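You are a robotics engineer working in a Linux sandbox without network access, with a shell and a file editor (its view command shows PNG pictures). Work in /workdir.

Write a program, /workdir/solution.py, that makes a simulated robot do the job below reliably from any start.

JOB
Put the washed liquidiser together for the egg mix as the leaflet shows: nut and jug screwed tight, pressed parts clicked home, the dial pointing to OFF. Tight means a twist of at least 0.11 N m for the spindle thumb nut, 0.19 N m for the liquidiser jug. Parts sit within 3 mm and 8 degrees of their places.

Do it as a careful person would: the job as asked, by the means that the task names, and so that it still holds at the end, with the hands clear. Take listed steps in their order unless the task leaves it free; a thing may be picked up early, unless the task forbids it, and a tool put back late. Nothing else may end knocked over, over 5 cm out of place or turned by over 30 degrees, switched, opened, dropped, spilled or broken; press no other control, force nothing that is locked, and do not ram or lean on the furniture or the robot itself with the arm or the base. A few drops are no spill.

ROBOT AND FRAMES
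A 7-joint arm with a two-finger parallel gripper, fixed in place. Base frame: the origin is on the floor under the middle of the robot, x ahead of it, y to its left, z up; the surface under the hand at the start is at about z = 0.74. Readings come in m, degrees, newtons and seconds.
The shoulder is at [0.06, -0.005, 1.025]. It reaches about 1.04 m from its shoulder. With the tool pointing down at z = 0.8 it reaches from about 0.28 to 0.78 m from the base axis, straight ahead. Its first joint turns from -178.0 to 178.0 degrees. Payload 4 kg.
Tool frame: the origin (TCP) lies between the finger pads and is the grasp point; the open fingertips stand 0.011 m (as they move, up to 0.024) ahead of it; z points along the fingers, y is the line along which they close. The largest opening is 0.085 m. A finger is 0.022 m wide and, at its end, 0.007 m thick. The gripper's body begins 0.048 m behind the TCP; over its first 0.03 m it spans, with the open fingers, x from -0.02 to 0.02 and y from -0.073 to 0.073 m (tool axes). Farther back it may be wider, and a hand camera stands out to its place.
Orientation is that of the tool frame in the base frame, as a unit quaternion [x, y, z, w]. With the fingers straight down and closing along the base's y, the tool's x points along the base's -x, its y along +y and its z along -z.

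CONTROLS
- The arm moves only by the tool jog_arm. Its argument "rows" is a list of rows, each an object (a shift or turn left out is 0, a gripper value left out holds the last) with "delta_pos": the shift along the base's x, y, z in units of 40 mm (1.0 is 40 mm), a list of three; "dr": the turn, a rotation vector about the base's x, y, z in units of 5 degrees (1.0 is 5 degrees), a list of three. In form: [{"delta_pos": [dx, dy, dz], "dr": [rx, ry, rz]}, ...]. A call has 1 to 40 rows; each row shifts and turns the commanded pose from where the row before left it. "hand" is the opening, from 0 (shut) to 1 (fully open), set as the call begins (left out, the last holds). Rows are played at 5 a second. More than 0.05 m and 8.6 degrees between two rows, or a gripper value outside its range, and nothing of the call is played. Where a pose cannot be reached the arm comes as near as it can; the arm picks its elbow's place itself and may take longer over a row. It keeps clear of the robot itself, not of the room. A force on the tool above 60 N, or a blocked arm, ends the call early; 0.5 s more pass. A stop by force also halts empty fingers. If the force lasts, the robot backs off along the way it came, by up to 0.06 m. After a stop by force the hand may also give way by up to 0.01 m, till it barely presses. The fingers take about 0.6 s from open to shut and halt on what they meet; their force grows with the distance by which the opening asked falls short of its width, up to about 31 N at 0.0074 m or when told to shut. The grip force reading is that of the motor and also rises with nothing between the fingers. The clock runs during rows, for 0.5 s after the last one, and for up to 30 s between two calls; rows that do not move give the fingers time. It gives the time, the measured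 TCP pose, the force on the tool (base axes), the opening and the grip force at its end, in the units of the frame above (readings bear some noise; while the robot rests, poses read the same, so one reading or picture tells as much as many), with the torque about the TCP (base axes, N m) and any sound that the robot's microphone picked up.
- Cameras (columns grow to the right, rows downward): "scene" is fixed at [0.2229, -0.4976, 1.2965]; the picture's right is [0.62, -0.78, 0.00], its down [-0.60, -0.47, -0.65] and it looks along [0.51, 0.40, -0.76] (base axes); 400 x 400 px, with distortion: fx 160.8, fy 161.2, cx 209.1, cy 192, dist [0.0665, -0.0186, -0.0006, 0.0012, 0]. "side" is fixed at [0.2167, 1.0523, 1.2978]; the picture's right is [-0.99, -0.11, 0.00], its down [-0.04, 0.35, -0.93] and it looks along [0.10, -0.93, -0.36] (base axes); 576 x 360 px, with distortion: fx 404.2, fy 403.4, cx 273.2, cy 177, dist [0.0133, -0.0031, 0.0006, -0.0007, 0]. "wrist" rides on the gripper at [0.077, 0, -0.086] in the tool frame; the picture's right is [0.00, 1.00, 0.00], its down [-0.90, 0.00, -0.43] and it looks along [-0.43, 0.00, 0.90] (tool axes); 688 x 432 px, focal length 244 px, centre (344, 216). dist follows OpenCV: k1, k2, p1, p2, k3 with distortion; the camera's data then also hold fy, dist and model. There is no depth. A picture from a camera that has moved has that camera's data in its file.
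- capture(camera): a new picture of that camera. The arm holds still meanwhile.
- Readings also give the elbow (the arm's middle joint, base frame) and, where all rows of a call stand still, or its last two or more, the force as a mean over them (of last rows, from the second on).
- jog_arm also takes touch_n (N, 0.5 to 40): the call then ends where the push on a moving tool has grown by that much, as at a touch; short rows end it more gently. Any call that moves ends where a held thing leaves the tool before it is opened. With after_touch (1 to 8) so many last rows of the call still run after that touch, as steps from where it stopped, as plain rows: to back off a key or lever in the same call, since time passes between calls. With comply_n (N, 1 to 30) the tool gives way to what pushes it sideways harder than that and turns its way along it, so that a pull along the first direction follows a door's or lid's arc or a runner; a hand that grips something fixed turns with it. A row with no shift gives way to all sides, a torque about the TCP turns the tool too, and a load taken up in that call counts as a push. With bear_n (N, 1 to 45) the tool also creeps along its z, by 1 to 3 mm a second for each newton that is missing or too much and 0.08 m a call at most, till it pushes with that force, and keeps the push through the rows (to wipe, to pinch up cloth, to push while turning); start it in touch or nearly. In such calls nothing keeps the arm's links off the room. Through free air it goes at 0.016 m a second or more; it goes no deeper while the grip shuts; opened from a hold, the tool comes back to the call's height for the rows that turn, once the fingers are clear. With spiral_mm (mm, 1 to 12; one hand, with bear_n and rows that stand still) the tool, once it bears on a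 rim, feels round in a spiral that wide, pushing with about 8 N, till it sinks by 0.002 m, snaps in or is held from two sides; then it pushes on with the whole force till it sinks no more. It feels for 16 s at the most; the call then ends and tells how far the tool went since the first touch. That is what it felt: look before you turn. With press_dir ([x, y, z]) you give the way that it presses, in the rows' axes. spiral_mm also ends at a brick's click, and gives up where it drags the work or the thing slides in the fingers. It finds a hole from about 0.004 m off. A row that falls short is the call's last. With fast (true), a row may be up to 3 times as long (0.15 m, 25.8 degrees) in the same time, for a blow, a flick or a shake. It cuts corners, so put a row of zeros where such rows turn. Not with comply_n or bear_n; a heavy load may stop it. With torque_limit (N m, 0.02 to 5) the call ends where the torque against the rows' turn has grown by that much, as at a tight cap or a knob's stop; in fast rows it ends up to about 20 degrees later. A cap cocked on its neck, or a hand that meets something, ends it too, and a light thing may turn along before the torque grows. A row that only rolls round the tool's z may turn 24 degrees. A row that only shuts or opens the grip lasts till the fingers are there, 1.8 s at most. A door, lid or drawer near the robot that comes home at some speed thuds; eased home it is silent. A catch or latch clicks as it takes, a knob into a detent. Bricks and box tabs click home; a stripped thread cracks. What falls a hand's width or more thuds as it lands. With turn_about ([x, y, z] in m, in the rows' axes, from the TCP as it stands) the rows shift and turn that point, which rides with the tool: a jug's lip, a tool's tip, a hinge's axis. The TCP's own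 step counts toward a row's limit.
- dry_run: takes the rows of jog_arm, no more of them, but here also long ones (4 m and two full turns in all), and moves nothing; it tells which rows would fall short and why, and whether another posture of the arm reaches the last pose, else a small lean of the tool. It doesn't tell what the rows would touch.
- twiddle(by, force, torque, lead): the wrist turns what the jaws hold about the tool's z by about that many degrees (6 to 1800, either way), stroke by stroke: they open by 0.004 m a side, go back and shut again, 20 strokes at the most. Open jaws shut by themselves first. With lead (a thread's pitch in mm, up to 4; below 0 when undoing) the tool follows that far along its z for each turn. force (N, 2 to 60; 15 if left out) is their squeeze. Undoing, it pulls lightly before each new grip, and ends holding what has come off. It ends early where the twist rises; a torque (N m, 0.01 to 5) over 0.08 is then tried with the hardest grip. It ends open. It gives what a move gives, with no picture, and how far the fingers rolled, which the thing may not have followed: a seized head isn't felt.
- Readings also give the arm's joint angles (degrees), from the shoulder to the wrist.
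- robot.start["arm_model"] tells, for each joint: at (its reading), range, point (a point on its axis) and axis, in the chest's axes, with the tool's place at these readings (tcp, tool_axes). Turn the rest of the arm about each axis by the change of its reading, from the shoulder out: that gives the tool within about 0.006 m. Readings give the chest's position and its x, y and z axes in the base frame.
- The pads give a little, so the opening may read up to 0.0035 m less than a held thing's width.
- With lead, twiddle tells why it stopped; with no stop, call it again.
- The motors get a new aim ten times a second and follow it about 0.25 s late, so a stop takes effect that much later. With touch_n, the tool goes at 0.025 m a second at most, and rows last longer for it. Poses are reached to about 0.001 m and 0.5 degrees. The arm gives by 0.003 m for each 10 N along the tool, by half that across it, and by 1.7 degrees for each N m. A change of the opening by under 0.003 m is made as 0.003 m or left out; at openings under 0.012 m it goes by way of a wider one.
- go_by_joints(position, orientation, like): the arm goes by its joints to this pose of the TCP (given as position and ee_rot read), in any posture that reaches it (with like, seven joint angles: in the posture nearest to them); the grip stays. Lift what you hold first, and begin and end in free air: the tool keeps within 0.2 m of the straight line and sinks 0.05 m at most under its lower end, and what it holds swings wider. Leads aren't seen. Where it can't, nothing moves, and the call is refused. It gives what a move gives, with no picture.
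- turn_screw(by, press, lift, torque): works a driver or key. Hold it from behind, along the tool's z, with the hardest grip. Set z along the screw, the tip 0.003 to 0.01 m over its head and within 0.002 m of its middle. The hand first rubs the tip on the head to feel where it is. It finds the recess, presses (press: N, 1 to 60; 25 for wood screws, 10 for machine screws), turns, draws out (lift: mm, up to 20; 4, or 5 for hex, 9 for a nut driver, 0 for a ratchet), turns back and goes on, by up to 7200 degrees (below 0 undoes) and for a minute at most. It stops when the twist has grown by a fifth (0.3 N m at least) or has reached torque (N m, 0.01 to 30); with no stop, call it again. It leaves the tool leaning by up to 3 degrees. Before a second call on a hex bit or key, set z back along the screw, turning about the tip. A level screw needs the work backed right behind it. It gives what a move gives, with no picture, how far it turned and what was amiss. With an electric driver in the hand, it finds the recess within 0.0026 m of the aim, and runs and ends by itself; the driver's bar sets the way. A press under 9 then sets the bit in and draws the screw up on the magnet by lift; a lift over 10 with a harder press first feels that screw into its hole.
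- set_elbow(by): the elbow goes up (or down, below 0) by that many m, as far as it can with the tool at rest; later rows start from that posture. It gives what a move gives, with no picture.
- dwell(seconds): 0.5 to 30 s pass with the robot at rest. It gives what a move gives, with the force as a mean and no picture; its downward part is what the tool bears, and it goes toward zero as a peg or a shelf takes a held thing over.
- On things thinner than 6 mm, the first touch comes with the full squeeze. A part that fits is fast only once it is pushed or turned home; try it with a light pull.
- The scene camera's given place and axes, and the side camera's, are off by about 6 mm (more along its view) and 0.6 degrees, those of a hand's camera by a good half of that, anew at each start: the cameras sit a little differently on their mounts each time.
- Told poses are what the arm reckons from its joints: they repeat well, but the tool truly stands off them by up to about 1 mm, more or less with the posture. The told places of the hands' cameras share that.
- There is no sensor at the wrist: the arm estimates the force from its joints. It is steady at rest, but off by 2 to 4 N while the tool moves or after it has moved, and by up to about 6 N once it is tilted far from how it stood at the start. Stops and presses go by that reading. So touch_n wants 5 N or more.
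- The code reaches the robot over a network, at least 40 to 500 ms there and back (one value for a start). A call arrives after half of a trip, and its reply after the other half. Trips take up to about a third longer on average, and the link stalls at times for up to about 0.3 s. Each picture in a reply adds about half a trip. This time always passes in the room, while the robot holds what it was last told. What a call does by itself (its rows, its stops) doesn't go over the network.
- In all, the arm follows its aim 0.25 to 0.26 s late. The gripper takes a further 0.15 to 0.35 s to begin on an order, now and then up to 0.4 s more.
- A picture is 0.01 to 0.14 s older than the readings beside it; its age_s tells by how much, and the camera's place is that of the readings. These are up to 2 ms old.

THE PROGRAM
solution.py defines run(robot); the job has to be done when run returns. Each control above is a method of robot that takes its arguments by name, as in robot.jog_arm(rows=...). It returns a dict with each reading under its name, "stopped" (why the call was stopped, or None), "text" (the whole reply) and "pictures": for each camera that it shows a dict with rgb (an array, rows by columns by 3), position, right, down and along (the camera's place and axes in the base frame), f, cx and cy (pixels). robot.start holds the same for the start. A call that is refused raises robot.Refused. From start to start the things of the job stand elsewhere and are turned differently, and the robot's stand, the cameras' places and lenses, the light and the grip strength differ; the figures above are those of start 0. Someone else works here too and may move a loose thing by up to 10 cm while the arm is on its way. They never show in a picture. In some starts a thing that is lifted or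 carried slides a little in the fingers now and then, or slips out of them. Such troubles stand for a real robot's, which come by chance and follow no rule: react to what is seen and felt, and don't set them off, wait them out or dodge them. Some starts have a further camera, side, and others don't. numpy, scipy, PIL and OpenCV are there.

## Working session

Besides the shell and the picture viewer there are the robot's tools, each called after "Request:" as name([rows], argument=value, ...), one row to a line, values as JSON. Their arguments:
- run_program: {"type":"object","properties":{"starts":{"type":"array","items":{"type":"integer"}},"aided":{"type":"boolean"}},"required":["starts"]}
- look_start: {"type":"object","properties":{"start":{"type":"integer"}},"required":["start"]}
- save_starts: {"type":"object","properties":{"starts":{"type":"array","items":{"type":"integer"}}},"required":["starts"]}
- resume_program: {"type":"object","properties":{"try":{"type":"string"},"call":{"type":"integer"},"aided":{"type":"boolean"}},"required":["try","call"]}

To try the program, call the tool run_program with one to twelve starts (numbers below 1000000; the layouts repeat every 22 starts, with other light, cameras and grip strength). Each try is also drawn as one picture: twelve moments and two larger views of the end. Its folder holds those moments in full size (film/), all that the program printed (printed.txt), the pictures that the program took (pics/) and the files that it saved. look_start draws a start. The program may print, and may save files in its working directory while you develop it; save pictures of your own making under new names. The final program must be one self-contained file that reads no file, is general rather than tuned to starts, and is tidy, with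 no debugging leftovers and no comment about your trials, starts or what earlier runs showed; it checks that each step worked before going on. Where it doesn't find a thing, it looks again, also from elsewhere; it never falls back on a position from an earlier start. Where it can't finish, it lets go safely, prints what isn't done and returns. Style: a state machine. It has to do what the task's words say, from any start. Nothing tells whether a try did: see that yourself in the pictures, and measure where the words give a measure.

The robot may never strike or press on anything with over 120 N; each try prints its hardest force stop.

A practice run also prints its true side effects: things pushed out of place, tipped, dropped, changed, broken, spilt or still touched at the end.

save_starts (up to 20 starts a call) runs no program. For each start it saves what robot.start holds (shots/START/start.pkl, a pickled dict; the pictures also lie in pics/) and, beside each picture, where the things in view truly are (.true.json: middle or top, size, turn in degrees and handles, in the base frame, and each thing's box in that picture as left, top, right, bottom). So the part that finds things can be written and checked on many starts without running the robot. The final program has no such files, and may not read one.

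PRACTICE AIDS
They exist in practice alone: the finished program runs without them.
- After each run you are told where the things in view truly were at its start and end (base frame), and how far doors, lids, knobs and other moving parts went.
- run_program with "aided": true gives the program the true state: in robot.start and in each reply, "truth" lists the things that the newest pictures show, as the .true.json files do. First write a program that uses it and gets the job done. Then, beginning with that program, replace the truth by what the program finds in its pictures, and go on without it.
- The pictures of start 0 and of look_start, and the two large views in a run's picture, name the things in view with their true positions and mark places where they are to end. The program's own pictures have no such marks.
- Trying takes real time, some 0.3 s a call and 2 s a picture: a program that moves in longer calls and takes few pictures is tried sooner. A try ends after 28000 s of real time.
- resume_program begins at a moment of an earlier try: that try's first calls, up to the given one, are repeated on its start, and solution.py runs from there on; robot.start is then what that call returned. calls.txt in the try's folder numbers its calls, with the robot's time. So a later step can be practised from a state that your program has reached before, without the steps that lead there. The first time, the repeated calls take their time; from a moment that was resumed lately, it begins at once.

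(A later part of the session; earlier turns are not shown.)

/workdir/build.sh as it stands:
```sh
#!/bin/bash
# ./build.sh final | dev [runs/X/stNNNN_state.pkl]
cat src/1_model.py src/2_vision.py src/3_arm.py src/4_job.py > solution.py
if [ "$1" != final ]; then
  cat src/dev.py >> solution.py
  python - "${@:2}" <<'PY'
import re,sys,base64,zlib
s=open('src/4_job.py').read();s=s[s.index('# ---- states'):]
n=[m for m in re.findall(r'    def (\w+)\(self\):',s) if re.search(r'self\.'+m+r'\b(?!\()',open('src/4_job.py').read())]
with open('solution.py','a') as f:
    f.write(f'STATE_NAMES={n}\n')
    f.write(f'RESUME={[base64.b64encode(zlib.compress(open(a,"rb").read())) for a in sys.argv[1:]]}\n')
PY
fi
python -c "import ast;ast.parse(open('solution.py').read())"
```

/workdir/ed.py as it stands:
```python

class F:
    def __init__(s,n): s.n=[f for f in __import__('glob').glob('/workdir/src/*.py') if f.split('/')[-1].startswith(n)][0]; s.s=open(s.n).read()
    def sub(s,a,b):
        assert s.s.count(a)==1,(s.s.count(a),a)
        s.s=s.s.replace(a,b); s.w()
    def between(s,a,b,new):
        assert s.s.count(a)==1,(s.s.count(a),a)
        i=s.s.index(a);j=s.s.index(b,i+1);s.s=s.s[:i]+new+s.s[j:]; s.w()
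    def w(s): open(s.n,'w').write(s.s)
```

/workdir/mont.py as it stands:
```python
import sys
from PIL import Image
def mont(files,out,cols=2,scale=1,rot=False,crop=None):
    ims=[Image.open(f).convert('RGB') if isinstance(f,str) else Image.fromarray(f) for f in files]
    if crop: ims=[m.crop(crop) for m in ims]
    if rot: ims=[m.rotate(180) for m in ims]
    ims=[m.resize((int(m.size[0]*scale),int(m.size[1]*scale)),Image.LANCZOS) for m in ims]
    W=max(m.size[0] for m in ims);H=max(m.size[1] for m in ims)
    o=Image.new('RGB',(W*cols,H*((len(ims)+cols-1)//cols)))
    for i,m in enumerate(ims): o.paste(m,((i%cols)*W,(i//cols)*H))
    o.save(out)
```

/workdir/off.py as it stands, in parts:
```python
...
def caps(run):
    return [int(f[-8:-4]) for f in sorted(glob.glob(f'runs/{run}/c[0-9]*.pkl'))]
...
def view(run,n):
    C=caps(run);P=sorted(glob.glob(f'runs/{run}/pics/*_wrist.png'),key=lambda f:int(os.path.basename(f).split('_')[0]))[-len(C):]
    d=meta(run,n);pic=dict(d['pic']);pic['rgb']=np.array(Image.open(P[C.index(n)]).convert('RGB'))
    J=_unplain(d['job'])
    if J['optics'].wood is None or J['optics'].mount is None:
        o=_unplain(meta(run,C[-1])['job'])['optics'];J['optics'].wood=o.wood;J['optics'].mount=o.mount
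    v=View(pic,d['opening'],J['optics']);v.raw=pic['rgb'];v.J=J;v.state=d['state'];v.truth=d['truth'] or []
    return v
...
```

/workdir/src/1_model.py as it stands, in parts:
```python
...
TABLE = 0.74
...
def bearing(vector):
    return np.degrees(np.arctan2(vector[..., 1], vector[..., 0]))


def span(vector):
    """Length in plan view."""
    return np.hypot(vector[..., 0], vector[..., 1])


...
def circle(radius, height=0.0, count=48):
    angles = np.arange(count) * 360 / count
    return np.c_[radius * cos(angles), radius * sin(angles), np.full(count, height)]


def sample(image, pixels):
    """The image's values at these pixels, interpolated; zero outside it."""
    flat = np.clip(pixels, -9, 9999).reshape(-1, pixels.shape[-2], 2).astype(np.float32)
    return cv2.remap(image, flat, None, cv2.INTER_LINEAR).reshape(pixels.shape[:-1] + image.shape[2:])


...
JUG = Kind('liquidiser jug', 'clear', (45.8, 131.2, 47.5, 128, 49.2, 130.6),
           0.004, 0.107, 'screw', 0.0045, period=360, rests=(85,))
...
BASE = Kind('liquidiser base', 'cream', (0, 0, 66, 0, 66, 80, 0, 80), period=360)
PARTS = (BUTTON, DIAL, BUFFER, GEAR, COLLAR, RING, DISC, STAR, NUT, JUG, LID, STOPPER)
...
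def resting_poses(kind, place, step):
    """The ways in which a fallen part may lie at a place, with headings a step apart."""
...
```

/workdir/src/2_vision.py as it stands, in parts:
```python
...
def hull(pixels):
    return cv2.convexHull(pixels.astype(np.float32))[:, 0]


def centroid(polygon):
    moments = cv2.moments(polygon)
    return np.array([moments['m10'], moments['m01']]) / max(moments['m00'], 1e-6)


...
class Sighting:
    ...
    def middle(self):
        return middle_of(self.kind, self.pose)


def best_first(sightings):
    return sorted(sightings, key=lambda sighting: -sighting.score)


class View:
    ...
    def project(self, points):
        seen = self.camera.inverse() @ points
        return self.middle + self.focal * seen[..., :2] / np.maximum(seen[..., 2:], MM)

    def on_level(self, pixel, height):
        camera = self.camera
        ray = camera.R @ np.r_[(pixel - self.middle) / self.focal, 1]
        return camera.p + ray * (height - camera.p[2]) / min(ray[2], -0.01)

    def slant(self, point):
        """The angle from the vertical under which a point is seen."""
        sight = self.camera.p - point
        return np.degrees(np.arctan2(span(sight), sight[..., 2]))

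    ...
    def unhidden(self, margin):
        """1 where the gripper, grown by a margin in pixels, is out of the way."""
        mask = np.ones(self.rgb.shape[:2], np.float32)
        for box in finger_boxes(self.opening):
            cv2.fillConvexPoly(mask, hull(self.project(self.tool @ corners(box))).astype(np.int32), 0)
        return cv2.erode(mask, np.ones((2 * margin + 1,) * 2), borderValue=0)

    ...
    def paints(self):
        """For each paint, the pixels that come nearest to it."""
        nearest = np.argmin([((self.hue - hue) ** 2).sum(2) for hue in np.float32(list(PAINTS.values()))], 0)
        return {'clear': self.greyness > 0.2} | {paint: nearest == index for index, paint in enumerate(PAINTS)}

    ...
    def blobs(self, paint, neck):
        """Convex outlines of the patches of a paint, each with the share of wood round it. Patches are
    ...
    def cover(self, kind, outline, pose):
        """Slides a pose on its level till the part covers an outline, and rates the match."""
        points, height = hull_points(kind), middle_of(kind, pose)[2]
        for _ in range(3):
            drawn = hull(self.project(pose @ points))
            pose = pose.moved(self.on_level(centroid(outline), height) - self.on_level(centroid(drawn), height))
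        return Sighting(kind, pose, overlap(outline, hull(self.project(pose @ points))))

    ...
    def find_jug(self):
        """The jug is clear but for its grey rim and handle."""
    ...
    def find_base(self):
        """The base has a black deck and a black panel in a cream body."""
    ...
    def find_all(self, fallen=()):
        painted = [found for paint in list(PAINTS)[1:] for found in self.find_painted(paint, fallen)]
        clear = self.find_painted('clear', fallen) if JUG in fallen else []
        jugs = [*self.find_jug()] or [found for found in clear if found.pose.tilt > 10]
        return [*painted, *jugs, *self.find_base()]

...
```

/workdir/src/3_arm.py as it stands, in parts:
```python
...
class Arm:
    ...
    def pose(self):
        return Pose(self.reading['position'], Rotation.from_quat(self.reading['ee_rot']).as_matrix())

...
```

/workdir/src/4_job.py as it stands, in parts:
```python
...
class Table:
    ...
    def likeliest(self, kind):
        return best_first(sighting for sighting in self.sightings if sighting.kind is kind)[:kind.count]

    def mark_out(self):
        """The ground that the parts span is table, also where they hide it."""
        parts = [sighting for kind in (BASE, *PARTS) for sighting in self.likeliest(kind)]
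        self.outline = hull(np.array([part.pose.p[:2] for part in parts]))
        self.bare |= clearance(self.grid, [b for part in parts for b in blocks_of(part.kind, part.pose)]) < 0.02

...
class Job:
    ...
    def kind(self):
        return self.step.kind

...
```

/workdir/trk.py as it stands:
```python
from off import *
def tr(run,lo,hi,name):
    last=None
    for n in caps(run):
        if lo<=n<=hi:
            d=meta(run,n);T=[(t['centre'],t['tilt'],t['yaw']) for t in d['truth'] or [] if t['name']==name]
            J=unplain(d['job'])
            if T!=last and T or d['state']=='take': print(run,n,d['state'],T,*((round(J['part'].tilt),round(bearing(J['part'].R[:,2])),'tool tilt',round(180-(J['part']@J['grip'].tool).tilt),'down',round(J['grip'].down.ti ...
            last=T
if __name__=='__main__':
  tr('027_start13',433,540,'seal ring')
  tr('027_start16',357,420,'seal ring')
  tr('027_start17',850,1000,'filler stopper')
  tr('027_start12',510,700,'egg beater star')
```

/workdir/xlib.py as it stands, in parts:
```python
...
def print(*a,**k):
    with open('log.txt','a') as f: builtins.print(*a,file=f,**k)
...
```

```bash
cd /workdir && cat > t.py <<'E'
from ed import F
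f=F('2')
f.between("    def blobs(self, paint, neck):","    def cover(",'''    def blobs(self, paint, neck):
        """Convex outlines of the patches of a paint, each with the share of wood round it.
        Patches are parted where they are narrower than a neck, in pixels."""
        seen = self.unhidden(10) > 0
        mask = cv2.morphologyEx(np.uint8(self.paints[paint]), cv2.MORPH_OPEN,
                                cv2.getStructuringElement(cv2.MORPH_ELLIPSE, (neck, neck)))
        labels, _ = ndimage.label(mask & seen, np.ones((3, 3)))
        for index, box in enumerate(ndimage.find_objects(labels), 1):
            window = tuple(slice(max(side.start - 6, 0), side.stop + 6) for side in box)
            patch = labels[window] == index
            if not 14 <= patch.sum() <= 30000:
                continue
            distance = ndimage.distance_transform_edt(~patch)
            grown, around = distance < 2, (distance > 3) & (distance < 6)
            pixels = np.argwhere(patch)[:, ::-1] + (window[1].start, window[0].start)
            outline = hull(np.vstack([hull(pixels) + 0.5 * side for side in circle(1, 0, 4)[:, :2]]))
            sound = seen[window][grown].all()
            if paint == 'clear':  # it may be partly hidden, but the wood has to show through
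                red = np.log(self.rgb[window][..., 0] + 4)
                sound = np.mean(np.abs(red[patch] - np.median(red[around])) < 0.3) > SHARE
            elif paint == 'grey':  # the fringe of a blue part looks grey, too
                sound &= (patch.sum() >= 0.55 * cv2.contourArea(outline)
                          and self.paints['blue'][window][grown].sum() <= 0.15 * patch.sum())
            if sound:
                yield outline, self.paints['wood'][window][around].mean()

''')
E
python t.py; cat > t.py <<'E'
import off
from off import *
class Spy(float):
    __array_priority__=100
    def __lt__(s,o): Spy.last=o;return True
    __array_ufunc__=None
off.SHARE=Spy(0)
R=(('036_start14',50,75),('036_start16',50,75),('036_start5',50,79),('036_start17',50,79),('032_start51',440,470),('029_start10',540,580))
for r,lo,hi in R[int(sys.argv[1])::2]:
    o=[];fp=[]
    for n in caps(r):
        if lo<=n<=hi:
            v=view(r,n);T=[t for t in v.truth if t['name']==JUG.name];c=np.array(T[0]['centre']) if T else np.zeros(3)
            best={}
            for neck in (5,15):
              for outline,wood in v.blobs('clear',neck):
                foot=v.on_level(centroid(outline),TABLE)
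                if wood<.3 or v.slant(foot)>52 or cv2.contourArea(outline)<1500: continue
                k=best_first(v.cover(JUG,outline,g) for g in resting_poses(JUG,foot,10)[1:])[0]
                if k.score>.65: key=span(k.middle-c)<.06;best[key]=max(best.get(key,0),round(float(Spy.last),2))
            for key,x in best.items(): (o if key else fp).append(x)
    print(r,*sorted(o),'\n   FP',*sorted(fp))
E
python t.py 0 > /tmp/a & python t.py 1; wait; cat /tmp/a
```

```text
036_start16 0.87 0.93 0.95 0.96 0.96 0.97 0.98 0.98 
   FP 0.39 0.51 0.51 0.69 0.99 0.99 1.0 1.0
036_start17 0.95 0.95 0.96 0.96 0.97 
   FP 0.28 0.6 0.92 0.99 1.0 1.0
029_start10 0.92 0.94 0.95 0.96 0.96 0.97 
   FP 0.18 0.25 0.8 1.0
036_start14 0.88 0.91 0.92 0.94 0.95 0.95 0.95 0.96 
   FP 0.6 0.71 0.82 0.89 0.96 0.99
036_start5 0.92 0.95 0.95 0.96 0.96 0.96 0.99 
   FP 0.07 0.9 0.98 1.0 1.0 1.0
032_start51 0.95 0.95 0.97 
   FP 0.38 0.49 0.92 1.0 1.0 1.0 1.0
```

```bash
cd /workdir && cat > t.py <<'E'
from ed import F
F('2').sub("> SHARE","> 0.8")
f=F('4')
f.between("        if close:\n            self.sightings = [old","        for new in fresh:",'''        if close:
            empty = wood * ~view.paints['clear']
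            self.sightings = [old for old in self.sightings if sample(
                empty, view.project(old.pose @ circle(0.8 * old.kind.radius, 0.005))).mean() < 0.9]
''')
f.sub('''            self.sightings = [old for old in self.sightings
                              if not (old in near and (overruled or old.kind is new.kind))
                              and not old.kind is new.kind is JUG]
''','''            self.sightings = [old for old in self.sightings
                              if not (old in near and (overruled or old.kind is new.kind))]
''')
f.sub("if span(old.middle - new.middle) < 0.02]\n            score","if span(old.middle - new.middle)\n                    < (JUG.radius if old.kind is new.kind is JUG else 0.02)]\n            score")
f=F('2')
f.sub('''        jugs = [*self.find_jug()] or [found for found in clear if found.pose.tilt > 10]
        return [*painted, *jugs, *self.find_base()]''','''        standing = list(self.find_jug())
        lying = [found for found in clear if found.pose.tilt > 10
                 and all(span(found.middle - jug.middle) > JUG.height for jug in standing)]
        return [*painted, *standing, *lying, *self.find_base()]''')
f=F('4')
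f.sub("            if self.kind is JUG and not any(view.find_jug()):\n","            if self.kind is JUG and all(span(jug.middle - sighting.middle) > 0.02 for jug in view.find_jug()):\n")
f.sub('''    def note(self, view, close=False):
        """Takes in a view and gives its sightings. A close look overrules what was known."""''','''    def plausible(self, sighting):
        """Loose parts don't stand in the base, and a fallen one doesn't roll far."""
        if self.base_place is None:
            return True
        return span(sighting.middle - self.base_place) > BASE.radius and (
            sighting.kind not in self.fallen
            or cv2.pointPolygonTest(self.outline, sighting.middle[:2], True) > -self.ROLLING)

    def note(self, view, close=False):
        """Takes in a view and gives its sightings. A close look overrules what was known."""''')
f.sub('''        fresh = [new for new in view.find_all(self.fallen) if new.kind not in self.fallen
                 or cv2.pointPolygonTest(self.outline, new.middle[:2], True) > -self.ROLLING]
''','''        fresh = list(filter(self.plausible, view.find_all(self.fallen)))
''')
f.sub("        self.outline = None\n","        self.base_place, self.outline = None, None\n")
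f.sub('''    def mark_out(self):
        """The ground that the parts span is table, also where they hide it."""
        parts = [sighting for kind in (BASE, *PARTS) for sighting in self.likeliest(kind)]
''','''    def mark_out(self, base):
        """The ground that the parts span is table, also where they hide it."""
        self.base_place = base.p
        self.sightings = [old for old in self.sightings if old.kind is not BASE and self.plausible(old)]
        parts = [Sighting(BASE, base, 1)] + [sighting for kind in PARTS for sighting in self.likeliest(kind)]
''')
f.sub('''                    if self.table.outline is None:
                        self.table.sightings.append(sighting)
                        self.table.mark_out()
                    self.table.sightings = [s for s in self.table.sightings if s.kind is not BASE]
''','''                    self.table.mark_out(base)
''')
E
python t.py; cat > t2.py <<'E'
from off import *
R=(('036_start14',50,75),('036_start16',50,75),('036_start5',50,79),('036_start17',50,79),('032_start51',440,470),('029_start10',540,580))
for r,lo,hi in R[int(sys.argv[1])::2]:
    o=[];fp=[]
    for n in caps(r):
        if lo<=n<=hi:
            v=view(r,n);T=[t for t in v.truth if t['name']==JUG.name];c=np.array(T[0]['centre']) if T else np.zeros(3)
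            tb=v.J['table'];tb.fallen={JUG};tb.base_place=v.J['base'].p
            F=[s for s in tb.note(v) if s.kind is JUG]
            fp+=[(n,s.middle[:2].round(2).tolist(),round(float(s.score),2),round(s.pose.tilt)) for s in F if span(s.middle-c)>.04 or s.pose.tilt<10]
            if T and v.slant(c)<52:o.append((round(v.slant(c)),[(round(bearing(s.pose.R[:,2])),round(float(s.score),2)) for s in F if span(s.middle-c)<.04]))
    print(r,*o,'\n   FP',fp)
E
python t2.py 0 > /tmp/a & python t2.py 1; wait; cat /tmp/a
```

```text
036_start16 (19, [(-3, 0.09)]) (51, []) (37, []) (35, []) (49, [(37, 0.11)]) (49, [(11, 0.13)]) (22, [(-2, 0.13)]) (26, [(-2, 0.12)]) (51, []) 
   FP []
036_start17 (24, [(-131, 0.09)]) (39, []) (50, []) (48, []) (22, [(-131, 0.11)]) (3, [(-133, 0.12)]) 
   FP []
029_start10 (8, [(125, 0.1)]) (19, [(124, 0.16)]) (35, [(123, 0.17)]) (51, [(123, 0.17)]) (36, []) (6, [(126, 0.11)]) (3, [(125, 0.12)]) (28, []) 
   FP []
036_start14 (25, []) (49, [(-83, 0.13)]) (35, [(-157, 0.08)]) (38, []) (52, []) (28, [(-78, 0.13)]) (21, [(-75, 0.17)]) (49, [(-78, 0.17)]) 
   FP [(61, [0.68, -0.26], 0.11, 85), (61, [0.29, 0.18], 0.08, 85)]
036_start5 (22, [(-12, 0.08)]) (46, [(-10, 0.11)]) (35, []) (43, [(-11, 0.08)]) (37, [(3, 0.14)]) (14, [(-10, 0.12)]) (43, [(-7, 0.11)]) (4, [(-11, 0.12)]) 
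   FP []
032_start51 (11, [(-93, 0.12)]) (41, []) (46, []) (38, [(-90, 0.12)]) (25, [(-92, 0.12)]) 
   FP []
```

```bash
cd /workdir && ./build.sh dev; echo "TIP=45;Job.ATTEMPTS=5;Job.SEARCHES=2" >> solution.py
```

```text
(no output)
```

Request:
run_program(starts=[5,14,16,17], aided=true)

```text
start 5: the program ran to its end; ended at 250 s after 80 calls; force stops 0; side effects: none; picture: runs/037_start5/film.png
truly, at the start (base frame, m): liquidiser base middle [0.597, -0.141, 0.798], turned -86.0 degrees; jug collar middle [0.565, 0.282, 0.765], turned -49.0 degrees; seal ring middle [0.649, 0.485, 0.744], turned 67.0 degrees; frothing disc middle [0.524, 0.092, 0.746], turned 22.0 degrees; egg beater star middle [0.693, 0.018, 0.746], turned -131.0 degrees; drive gear middle [0.462, -0.023, 0.746], turned -120.0 degrees; rubber buffer middle [0.449, 0.043, 0.746], turned 54.0 degrees; rubber buffer middle [0.335, 0.227, 0.746], turned -79.0 degrees; rubber buffer middle [0.594, 0.083, 0.746], turned 19.0 degrees; rubber buffer middle [0.67, 0.21, 0.746], turned -176.0 degrees; spindle thumb nut middle [0.473, 0.418, 0.748], turned -90.0 degrees; liquidiser jug middle [0.6, -0.337, 0.806], turned -124.0 degrees; jug lid middle [0.425, -0.505, 0.754], turned 43.0 degrees; filler stopper middle [0.409, -0.017, 0.752], turned 85.0 degrees; speed dial middle [0.439, -0.225, 0.749], turned -106.0 degrees; pulse button middle [0.437, -0.073, 0.747], turned 155.0 degrees
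truly, at the end (base frame, m): liquidiser base middle [0.597, -0.141, 0.798], turned -86.0 degrees; jug collar middle [0.565, 0.282, 0.765], turned -49.0 degrees; seal ring middle [0.649, 0.485, 0.744], turned 67.0 degrees; frothing disc middle [0.524, 0.092, 0.746], turned 22.0 degrees; egg beater star middle [0.693, 0.018, 0.746], turned -131.0 degrees; drive gear middle [0.462, -0.023, 0.746], turned -120.0 degrees; rubber buffer middle [0.594, 0.083, 0.746], turned 19.0 degrees; spindle thumb nut middle [0.473, 0.418, 0.748], turned -90.0 degrees; liquidiser jug middle [0.524, -0.325, 0.806], turned 48.0 degrees; jug lid middle [0.425, -0.505, 0.754], turned 43.0 degrees; filler stopper middle [0.409, -0.017, 0.752], turned 85.0 degrees; speed dial middle [0.439, -0.225, 0.749], turned -106.0 degrees

start 14: the program ran to its end; ended at 608 s after 165 calls; force stops 0; side effects: none; picture: runs/037_start14/film.png
truly, at the start (base frame, m): liquidiser base middle [0.451, 0.031, 0.798], turned -103.0 degrees; jug collar middle [0.608, 0.197, 0.765], turned -109.0 degrees; seal ring middle [0.651, 0.339, 0.744], turned 68.0 degrees; frothing disc middle [0.531, 0.428, 0.746], turned 20.0 degrees; egg beater star middle [0.418, 0.272, 0.746], turned -176.0 degrees; drive gear middle [0.674, -0.085, 0.746], turned -49.0 degrees; rubber buffer middle [0.639, 0.051, 0.746], turned 97.0 degrees; rubber buffer middle [0.374, -0.092, 0.746], turned 1.0 degrees; rubber buffer middle [0.633, -0.024, 0.746], turned -156.0 degrees; rubber buffer middle [0.566, 0.329, 0.746], turned 51.0 degrees; spindle thumb nut middle [0.49, -0.16, 0.748], turned 120.0 degrees; liquidiser jug middle [0.608, -0.228, 0.806], turned 84.0 degrees; jug lid middle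 [0.459, -0.376, 0.754], turned -164.0 degrees; filler stopper middle [0.743, -0.121, 0.752], turned 95.0 degrees; speed dial middle [0.432, -0.212, 0.749], turned 141.0 degrees; pulse button middle [0.387, -0.283, 0.747], turned -113.0 degrees
truly, at the end (base frame, m): liquidiser base middle [0.451, 0.031, 0.798], turned -103.0 degrees; jug collar middle [0.608, 0.197, 0.765], turned -109.0 degrees; seal ring middle [0.651, 0.339, 0.744], turned 68.0 degrees; frothing disc middle [0.531, 0.428, 0.746], turned 20.0 degrees; egg beater star middle [0.418, 0.272, 0.746], turned -176.0 degrees; drive gear middle [0.674, -0.085, 0.746], turned -49.0 degrees; rubber buffer middle [0.639, 0.051, 0.746], turned 97.0 degrees; rubber buffer middle [0.374, -0.092, 0.746], turned 1.0 degrees; rubber buffer middle [0.633, -0.024, 0.746], turned -156.0 degrees; spindle thumb nut middle [0.49, -0.16, 0.748], turned 120.0 degrees; liquidiser jug middle [0.702, -0.301, 0.775], turned -170.0 degrees; jug lid middle [0.459, -0.376, 0.754], turned -164.0 degrees; filler stopper middle [0.743, -0.121, 0.752], turned 95.0 degrees; speed dial middle [0.432, -0.212, 0.749], turned 141.0 degrees; pulse button middle [0.387, -0.283, 0.747], turned -113.0 degrees
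Stopped: the liquidiser jug could not be fitted. Not fitted: pulse button, speed dial, rubber buffer, rubber buffer, rubber buffer, rubber buffer, drive gear, jug collar, seal ring, frothing disc, egg beater star, spindle thumb nut, liquidiser jug, jug lid, filler stopper.

start 16: the program ran to its end; ended at 590 s after 165 calls; force stops 0; side effects: none; picture: runs/037_start16/film.png
truly, at the start (base frame, m): liquidiser base middle [0.648, -0.046, 0.798], turned -88.0 degrees; jug collar middle [0.343, 0.153, 0.765], turned 82.0 degrees; seal ring middle [0.637, 0.298, 0.744], turned 137.0 degrees; frothing disc middle [0.707, 0.456, 0.746], turned -82.0 degrees; egg beater star middle [0.594, 0.477, 0.746], turned 18.0 degrees; drive gear middle [0.746, 0.178, 0.746], turned 70.0 degrees; rubber buffer middle [0.451, 0.167, 0.746], turned -41.0 degrees; rubber buffer middle [0.481, 0.321, 0.746], turned -70.0 degrees; rubber buffer middle [0.547, 0.396, 0.746], turned 64.0 degrees; rubber buffer middle [0.573, 0.232, 0.746], turned 81.0 degrees; spindle thumb nut middle [0.555, 0.327, 0.748], turned -39.0 degrees; liquidiser jug middle [0.659, -0.216, 0.806], turned -58.0 degrees; jug lid middle [0.356, -0.325, 0.754], turned 36.0 degrees; filler stopper middle [0.454, -0.148, 0.752], turned 29.0 degrees; speed dial middle [0.597, 0.114, 0.749], turned 123.0 degrees; pulse button middle [0.518, 0.068, 0.747], turned 124.0 degrees
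truly, at the end (base frame, m): liquidiser base middle [0.648, -0.046, 0.798], turned -88.0 degrees; jug collar middle [0.343, 0.153, 0.765], turned 82.0 degrees; seal ring middle [0.637, 0.298, 0.744], turned 137.0 degrees; frothing disc middle [0.707, 0.456, 0.746], turned -82.0 degrees; egg beater star middle [0.594, 0.477, 0.746], turned 18.0 degrees; drive gear middle [0.746, 0.178, 0.746], turned 70.0 degrees; rubber buffer middle [0.451, 0.167, 0.746], turned -41.0 degrees; rubber buffer middle [0.547, 0.396, 0.746], turned 64.0 degrees; spindle thumb nut middle [0.555, 0.327, 0.748], turned -39.0 degrees; liquidiser jug middle [0.758, -0.225, 0.775], turned 101.0 degrees; jug lid middle [0.356, -0.325, 0.754], turned 36.0 degrees; filler stopper middle [0.454, -0.148, 0.752], turned 29.0 degrees; speed dial middle [0.597, 0.114, 0.749], turned 123.0 degrees; pulse button middle [0.518, 0.068, 0.747], turned 124.0 degrees
Stopped: the liquidiser jug could not be fitted. Not fitted: pulse button, speed dial, rubber buffer, rubber buffer, rubber buffer, rubber buffer, drive gear, jug collar, seal ring, frothing disc, egg beater star, spindle thumb nut, liquidiser jug, jug lid, filler stopper.

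start 17: the program ran to its end; ended at 548 s after 144 calls; force stops 0; side effects: none; picture: runs/037_start17/film.png
truly, at the start (base frame, m): liquidiser base middle [0.428, -0.494, 0.798], turned 47.0 degrees; jug collar middle [0.595, -0.442, 0.765], turned -70.0 degrees; seal ring middle [0.613, -0.02, 0.744], turned -151.0 degrees; frothing disc middle [0.791, -0.31, 0.746], turned -50.0 degrees; egg beater star middle [0.529, -0.19, 0.746], turned -158.0 degrees; drive gear middle [0.661, -0.313, 0.746], turned -47.0 degrees; rubber buffer middle [0.367, -0.369, 0.746], turned 180.0 degrees; rubber buffer middle [0.467, -0.344, 0.746], turned -49.0 degrees; rubber buffer middle [0.721, -0.072, 0.746], turned 47.0 degrees; rubber buffer middle [0.496, -0.362, 0.746], turned 179.0 degrees; spindle thumb nut middle [0.728, -0.403, 0.748], turned 52.0 degrees; liquidiser jug middle [0.268, -0.62, 0.806], turned 28.0 degrees; jug lid middle [0.138, -0.461, 0.754], turned 64.0 degrees; filler stopper middle [0.172, -0.57, 0.752], turned -58.0 degrees; speed dial middle [0.39, -0.27, 0.749], turned -122.0 degrees; pulse button middle [0.276, -0.357, 0.747], turned 123.0 degrees
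truly, at the end (base frame, m): liquidiser base middle [0.428, -0.494, 0.798], turned 47.0 degrees; jug collar middle [0.595, -0.442, 0.765], turned -70.0 degrees; seal ring middle [0.613, -0.02, 0.744], turned -151.0 degrees; frothing disc middle [0.791, -0.31, 0.746], turned -50.0 degrees; egg beater star middle [0.529, -0.19, 0.746], turned -158.0 degrees; drive gear middle [0.661, -0.313, 0.746], turned -47.0 degrees; rubber buffer middle [0.367, -0.369, 0.746], turned 180.0 degrees; rubber buffer middle [0.721, -0.072, 0.746], turned 47.0 degrees; spindle thumb nut middle [0.728, -0.403, 0.748], turned 52.0 degrees; liquidiser jug middle [0.238, -0.691, 0.775], turned -32.0 degrees; jug lid middle [0.138, -0.461, 0.754], turned 64.0 degrees; filler stopper middle [0.172, -0.57, 0.752], turned -58.0 degrees; speed dial middle [0.39, -0.27, 0.749], turned -122.0 degrees; pulse button middle [0.276, -0.357, 0.747], turned 123.0 degrees
Stopped: the liquidiser jug could not be fitted. Not fitted: pulse button, speed dial, rubber buffer, rubber buffer, rubber buffer, rubber buffer, drive gear, jug collar, seal ring, frothing disc, egg beater star, spindle thumb nut, liquidiser jug, jug lid, filler stopper.
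```

```bash
cd /workdir; python sm.py 037; python -c "
from trk import *
for s in (5,14,16,17): tr(f'037_start{s}',39,2000,'liquidiser jug')
"
```

```text
037_start14  @0:SB jug@45:llSlatlatlatlatlatla<BACK164>
     END 0 the liquidiser jug could not be fitted real 818
037_start16  @0:SB jug@45:llSlatlatlatlatlatla<BACK164>
     END 0 the liquidiser jug could not be fitted real 754
037_start17  @0:SB jug@45:llatlatlatlatlatla<BACK143>
     . 45 jog {} t 135.7 [0.3241, -0.7096, 0.9387] out of reach, approached as far as the arm can: row 4 (row 4: joint 4 at its end (1 is at the shoulder); short by 0.006 m and 0.0 degrees)
     END 0 the liquidiser jug could not be fitted real 686
037_start5  @0:SB jug@45:llat<PUT66>la
     END 0 None real 399
037_start5 52 locate [([0.709, -0.291, 0.775], 86, 161.0)]
037_start5 64 take [([0.709, -0.291, 0.775], 86, 161.0)] 85 74 tool tilt 49 down 0 0.004
037_start5 80 locate [([0.524, -0.325, 0.806], 0, 48.0)]
037_start14 52 locate [([0.702, -0.301, 0.775], 86, -170.0)]
037_start14 85 take [([0.702, -0.301, 0.775], 86, -170.0)] 85 -82 tool tilt 0 down 85 0.058
037_start14 101 take [([0.702, -0.301, 0.775], 86, -170.0)] 85 -82 tool tilt 0 down 85 0.058
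037_start14 117 take [([0.702, -0.301, 0.775], 86, -170.0)] 85 -82 tool tilt 0 down 85 0.058
037_start14 133 take [([0.702, -0.301, 0.775], 86, -170.0)] 85 -82 tool tilt 0 down 85 0.058
037_start14 149 take [([0.702, -0.301, 0.775], 86, -170.0)] 85 -82 tool tilt 0 down 85 0.058
037_start16 52 locate [([0.758, -0.225, 0.775], 86, 101.0)]
037_start16 85 take [([0.758, -0.225, 0.775], 86, 101.0)] 85 13 tool tilt 0 down 85 0.058
037_start16 101 take [([0.758, -0.225, 0.775], 86, 101.0)] 85 13 tool tilt 0 down 85 0.058
037_start16 117 take [([0.758, -0.225, 0.775], 86, 101.0)] 85 13 tool tilt 0 down 85 0.058
037_start16 133 take [([0.758, -0.225, 0.775], 86, 101.0)] 85 14 tool tilt 0 down 85 0.058
037_start16 149 take [([0.758, -0.225, 0.775], 86, 101.0)] 85 13 tool tilt 0 down 85 0.058
037_start17 52 locate [([0.238, -0.691, 0.775], 86, -32.0)]
037_start17 64 take [([0.238, -0.691, 0.775], 86, -32.0)] 85 -120 tool tilt 0 down 85 0.058
037_start17 80 take [([0.238, -0.691, 0.775], 86, -32.0)] 85 -119 tool tilt 0 down 85 0.058
037_start17 96 take [([0.238, -0.691, 0.775], 86, -32.0)] 85 -119 tool tilt 0 down 85 0.058
037_start17 112 take [([0.238, -0.691, 0.775], 86, -32.0)] 85 -119 tool tilt 0 down 85 0.058
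037_start17 128 take [([0.238, -0.691, 0.775], 86, -32.0)] 85 -119 tool tilt 0 down 85 0.058
```

```bash
cd /workdir && wc -l src/*.py && cat build.sh && sed -n 1,200p runs/037_start14/log.txt | cut -c1-220 | sed -n 90,150p
```

```text
  393 src/1_model.py
  359 src/2_vision.py
  175 src/3_arm.py
  710 src/4_job.py
   93 src/dev.py
 1730 total
#!/bin/bash
# ./build.sh final | dev [runs/X/stNNNN_state.pkl]
cat src/1_model.py src/2_vision.py src/3_arm.py src/4_job.py > solution.py
if [ "$1" != final ]; then
  cat src/dev.py >> solution.py
  python - "${@:2}" <<'PY'
import re,sys,base64,zlib
s=open('src/4_job.py').read();s=s[s.index('# ---- states'):]
n=[m for m in re.findall(r'    def (\w+)\(self\):',s) if re.search(r'self\.'+m+r'\b(?!\()',open('src/4_job.py').read())]
with open('solution.py','a') as f:
    f.write(f'STATE_NAMES={n}\n')
    f.write(f'RESUME={[base64.b64encode(zlib.compress(open(a,"rb").read())) for a in sys.argv[1:]]}\n')
PY
fi
python -c "import ast;ast.parse(open('solution.py').read())"
     . 98 jog {} t 345.0 [0.7102, -0.2445, 0.9399] F [-0.8, -1.2, 1.0] w 0.076 0.0 j [-20, 62, 3, 23, -2, 93, -61]
     . 99 jog {'touch_n': 12} t 350.0 [0.71, -0.2444, 0.8339] F [0.1, 0.0, 1.2] w 0.076 0.0 j [-20, 66, 3, 34, -3, 80, -61]
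     . 100 jog {'touch_n': 7} t 352.8 [0.7095, -0.2443, 0.7948] F [0.0, -1.6, 0.6] w 0.076 0.0 j [-20, 68, 3, 38, -3, 75, -61]
STATE take jug call 100 real 538 cpu 224 turned 0
   fit 101 jug 0.00 shift [-6.6 -6.6] err [-70.9  -9.   84.6] yaw 87.7 tilt 86
     . 102 jog {'hand': 0.894} t 354.8 [0.7096, -0.2444, 0.7953] F [0.1, -1.6, 0.7] w 0.076 0.1 j [-20, 67, 3, 38, -3, 75, -61]
     . 103 jog {} t 356.1 [0.7099, -0.2446, 0.8407] F [-0.3, -0.4, -1.2] w 0.076 0.0 j [-20, 65, 3, 34, -3, 80, -61]
STATE locate jug call 103 real 541 cpu 224 turned 0
     . 104 jog {} t 358.3 [0.7106, -0.2439, 0.9394] F [0.3, -1.3, 1.1] w 0.076 0.1 j [-20, 62, 4, 23, -3, 94, -61]
     . 105 jog {'hand': 1.0} t 359.9 [0.7106, -0.244, 0.9394] F [0.3, -1.2, 1.2] w 0.0847 0.0 j [-20, 62, 4, 23, -3, 94, -61]
     . 106 jog {} t 361.7 [0.6214, -0.2106, 0.9402] F [-0.5, 0.0, 0.8] w 0.0847 0.1 j [-20, 44, 1, 60, -1, 76, -61]
     . 107 go_ {} t 365.8 [0.6056, -0.2489, 0.9396] F [-0.2, 0.3, 0.2] w 0.0847 0.1 j [-25, 44, -2, 60, 1, 76, 0]
     . 108 jog {} t 368.1 [0.6876, -0.2858, 0.9395] F [-0.5, -0.4, 0.8] w 0.0847 0.1 j [-25, 40, -1, 74, 2, 41, -1]
     . 109 jog {'touch_n': 12} t 369.1 [0.6876, -0.2858, 0.9394] F [-0.5, -0.6, 0.6] w 0.0847 0.1 j [-25, 40, -1, 74, 2, 41, -1]
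   fit 110 jug 0.12 shift [0. 0.] err [-36.6  52.9  84.6] yaw 88.0 tilt 86
STATE approach jug call 110 real 579 cpu 257 turned 0
     . 111 jog {'hand': 0.894} t 401.1 [0.6879, -0.2855, 0.9405] F [-0.7, -0.2, 0.7] w 0.076 0.0 j [-25, 40, -1, 74, 2, 41, -1]
     . 112 jog {} t 403.9 [0.606, -0.249, 0.939] F [-0.7, 0.1, -0.8] w 0.076 0.1 j [-25, 44, -1, 60, 1, 76, 0]
     . 113 go_ {} t 408.0 [0.6218, -0.2116, 0.9394] F [-1.0, -0.5, 1.1] w 0.076 0.0 j [-20, 44, 2, 59, -1, 76, -60]
     . 114 jog {} t 409.5 [0.7098, -0.2457, 0.9402] F [-1.2, 0.1, 0.8] w 0.076 0.0 j [-20, 62, 3, 23, -3, 93, -61]
     . 115 jog {'touch_n': 12} t 415.3 [0.7099, -0.2448, 0.8343] F [0.0, -0.3, 2.1] w 0.076 0.1 j [-20, 66, 3, 34, -3, 80, -60]
     . 116 jog {'touch_n': 7} t 418.1 [0.7096, -0.2449, 0.7948] F [0.1, -0.4, 0.7] w 0.076 0.1 j [-20, 68, 3, 37, -3, 76, -60]
STATE take jug call 116 real 598 cpu 258 turned 0
   fit 117 jug 0.00 shift [-6.5 -6.5] err [-70.9  -9.   84.6] yaw 88.0 tilt 86
     . 118 jog {'hand': 0.894} t 419.8 [0.7097, -0.245, 0.7956] F [0.1, -0.3, 0.6] w 0.076 0.0 j [-20, 68, 3, 37, -3, 76, -60]
     . 119 jog {} t 421.3 [0.7097, -0.2446, 0.8411] F [-1.1, -0.5, 1.1] w 0.076 0.1 j [-20, 66, 3, 33, -3, 81, -60]
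STATE locate jug call 119 real 600 cpu 258 turned 0
     . 120 jog {} t 422.7 [0.7094, -0.2449, 0.9411] F [0.2, -0.6, 0.8] w 0.076 0.0 j [-20, 61, 4, 24, -3, 93, -60]
     . 121 jog {'hand': 1.0} t 424.3 [0.7095, -0.2447, 0.941] F [-0.4, -0.4, 1.6] w 0.0847 0.1 j [-20, 62, 4, 24, -3, 93, -60]
     . 122 jog {} t 426.3 [0.6208, -0.2114, 0.9406] F [-0.2, 0.3, 0.8] w 0.0847 0.1 j [-20, 44, 1, 60, -1, 76, -61]
     . 123 go_ {} t 430.3 [0.6059, -0.249, 0.9402] F [-0.5, -1.0, 0.6] w 0.0847 0.2 j [-25, 44, -1, 59, 1, 76, 0]
     . 124 jog {} t 431.9 [0.6874, -0.2859, 0.9398] F [0.0, 0.1, 1.4] w 0.0847 0.1 j [-25, 40, -1, 73, 1, 42, 0]
     . 125 jog {'touch_n': 12} t 432.9 [0.6876, -0.2859, 0.9404] F [-0.1, 0.2, 1.5] w 0.0847 0.1 j [-25, 40, -1, 74, 1, 41, 0]
   fit 126 jug 0.11 shift [0. 0.] err [-35.8  53.   84.6] yaw 87.7 tilt 86
STATE approach jug call 126 real 639 cpu 292 turned 0
     . 127 jog {'hand': 0.894} t 464.8 [0.6876, -0.2859, 0.9403] F [-0.1, 0.2, 1.7] w 0.076 0.1 j [-25, 40, -1, 74, 1, 41, 0]
     . 128 jog {} t 466.8 [0.6062, -0.2482, 0.9413] F [-0.2, -1.0, 0.8] w 0.076 0.2 j [-25, 44, 0, 60, 0, 76, 0]
     . 129 go_ {} t 470.9 [0.6216, -0.2111, 0.94] F [-0.4, -1.0, 0.2] w 0.076 0.2 j [-20, 44, 2, 59, -1, 76, -61]
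     . 130 jog {} t 472.6 [0.7106, -0.2446, 0.9406] F [-1.1, -1.7, 1.0] w 0.076 0.1 j [-20, 62, 3, 22, -2, 94, -61]
     . 131 jog {'touch_n': 12} t 477.8 [0.7099, -0.2442, 0.8344] F [0.5, -0.3, 0.6] w 0.076 0.0 j [-20, 66, 3, 34, -2, 80, -61]
     . 132 jog {'touch_n': 7} t 480.6 [0.7105, -0.2448, 0.7953] F [-0.6, 0.1, 1.3] w 0.076 0.1 j [-20, 68, 3, 36, -3, 76, -61]
STATE take jug call 132 real 657 cpu 293 turned 0
   fit 133 jug 0.00 shift [-6.6 -6.6] err [-70.5  -8.8  84.6] yaw 87.7 tilt 86
     . 134 jog {'hand': 0.894} t 482.3 [0.7105, -0.2448, 0.7956] F [-0.6, 0.0, 1.5] w 0.076 0.0 j [-20, 68, 3, 36, -3, 76, -61]
     . 135 jog {} t 483.7 [0.7103, -0.2446, 0.8402] F [-0.1, -0.6, -0.5] w 0.076 0.0 j [-20, 66, 3, 33, -3, 81, -61]
STATE locate jug call 135 real 659 cpu 294 turned 0
     . 136 jog {} t 485.9 [0.7107, -0.2447, 0.9392] F [0.1, -0.5, 1.4] w 0.076 0.0 j [-20, 62, 4, 22, -3, 94, -61]
     . 137 jog {'hand': 1.0} t 488.2 [0.7107, -0.2446, 0.9403] F [-0.2, -0.5, 1.2] w 0.0847 0.1 j [-20, 62, 4, 24, -3, 92, -61]
     . 138 jog {} t 490.1 [0.6213, -0.2104, 0.9408] F [0.4, -2.3, 1.9] w 0.0847 0.0 j [-20, 44, 1, 60, -1, 76, -61]
     . 139 go_ {} t 494.1 [0.6062, -0.2492, 0.9396] F [-0.7, -1.5, -0.8] w 0.0847 0.1 j [-25, 45, 0, 59, 1, 76, 0]
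     . 140 jog {} t 495.7 [0.6879, -0.286, 0.9394] F [0.0, -0.5, 2.0] w 0.0847 0.0 j [-25, 40, -1, 74, 0, 41, 0]
     . 141 jog {'touch_n': 12} t 496.7 [0.688, -0.2857, 0.9403] F [-0.4, -0.9, 2.1] w 0.0847 0.1 j [-25, 40, -1, 74, 0, 41, 0]
   fit 142 jug 0.11 shift [0. 0.] err [-36.7  52.9  84.6] yaw 88.0 tilt 86
STATE approach jug call 142 real 717 cpu 346 turned 0
     . 143 jog {'hand': 0.894} t 528.7 [0.688, -0.2857, 0.9402] F [-0.3, -1.1, 2.0] w 0.076 0.0 j [-25, 40, -1, 74, 0, 41, 0]
     . 144 jog {} t 530.7 [0.6054, -0.2485, 0.9408] F [-0.8, -1.1, 0.2] w 0.076 0.2 j [-25, 44, 0, 60, 0, 76, 0]
     . 145 go_ {} t 534.7 [0.6221, -0.2114, 0.9401] F [0.1, -1.2, 1.3] w 0.076 0.1 j [-20, 44, 2, 60, -1, 76, -60]
     . 146 jog {} t 536.1 [0.7095, -0.2446, 0.9403] F [-0.4, -1.2, -0.1] w 0.076 0.1 j [-20, 62, 3, 23, -2, 93, -61]
     . 147 jog {'touch_n': 12} t 541.2 [0.7095, -0.2447, 0.8339] F [-0.5, -0.6, 0.7] w 0.076 0.0 j [-20, 66, 3, 34, -3, 80, -60]
     . 148 jog {'touch_n': 7} t 543.9 [0.7093, -0.2445, 0.795] F [-0.1, -0.2, 1.1] w 0.076 0.1 j [-20, 68, 3, 37, -3, 75, -60]
STATE take jug call 148 real 735 cpu 347 turned 0
```

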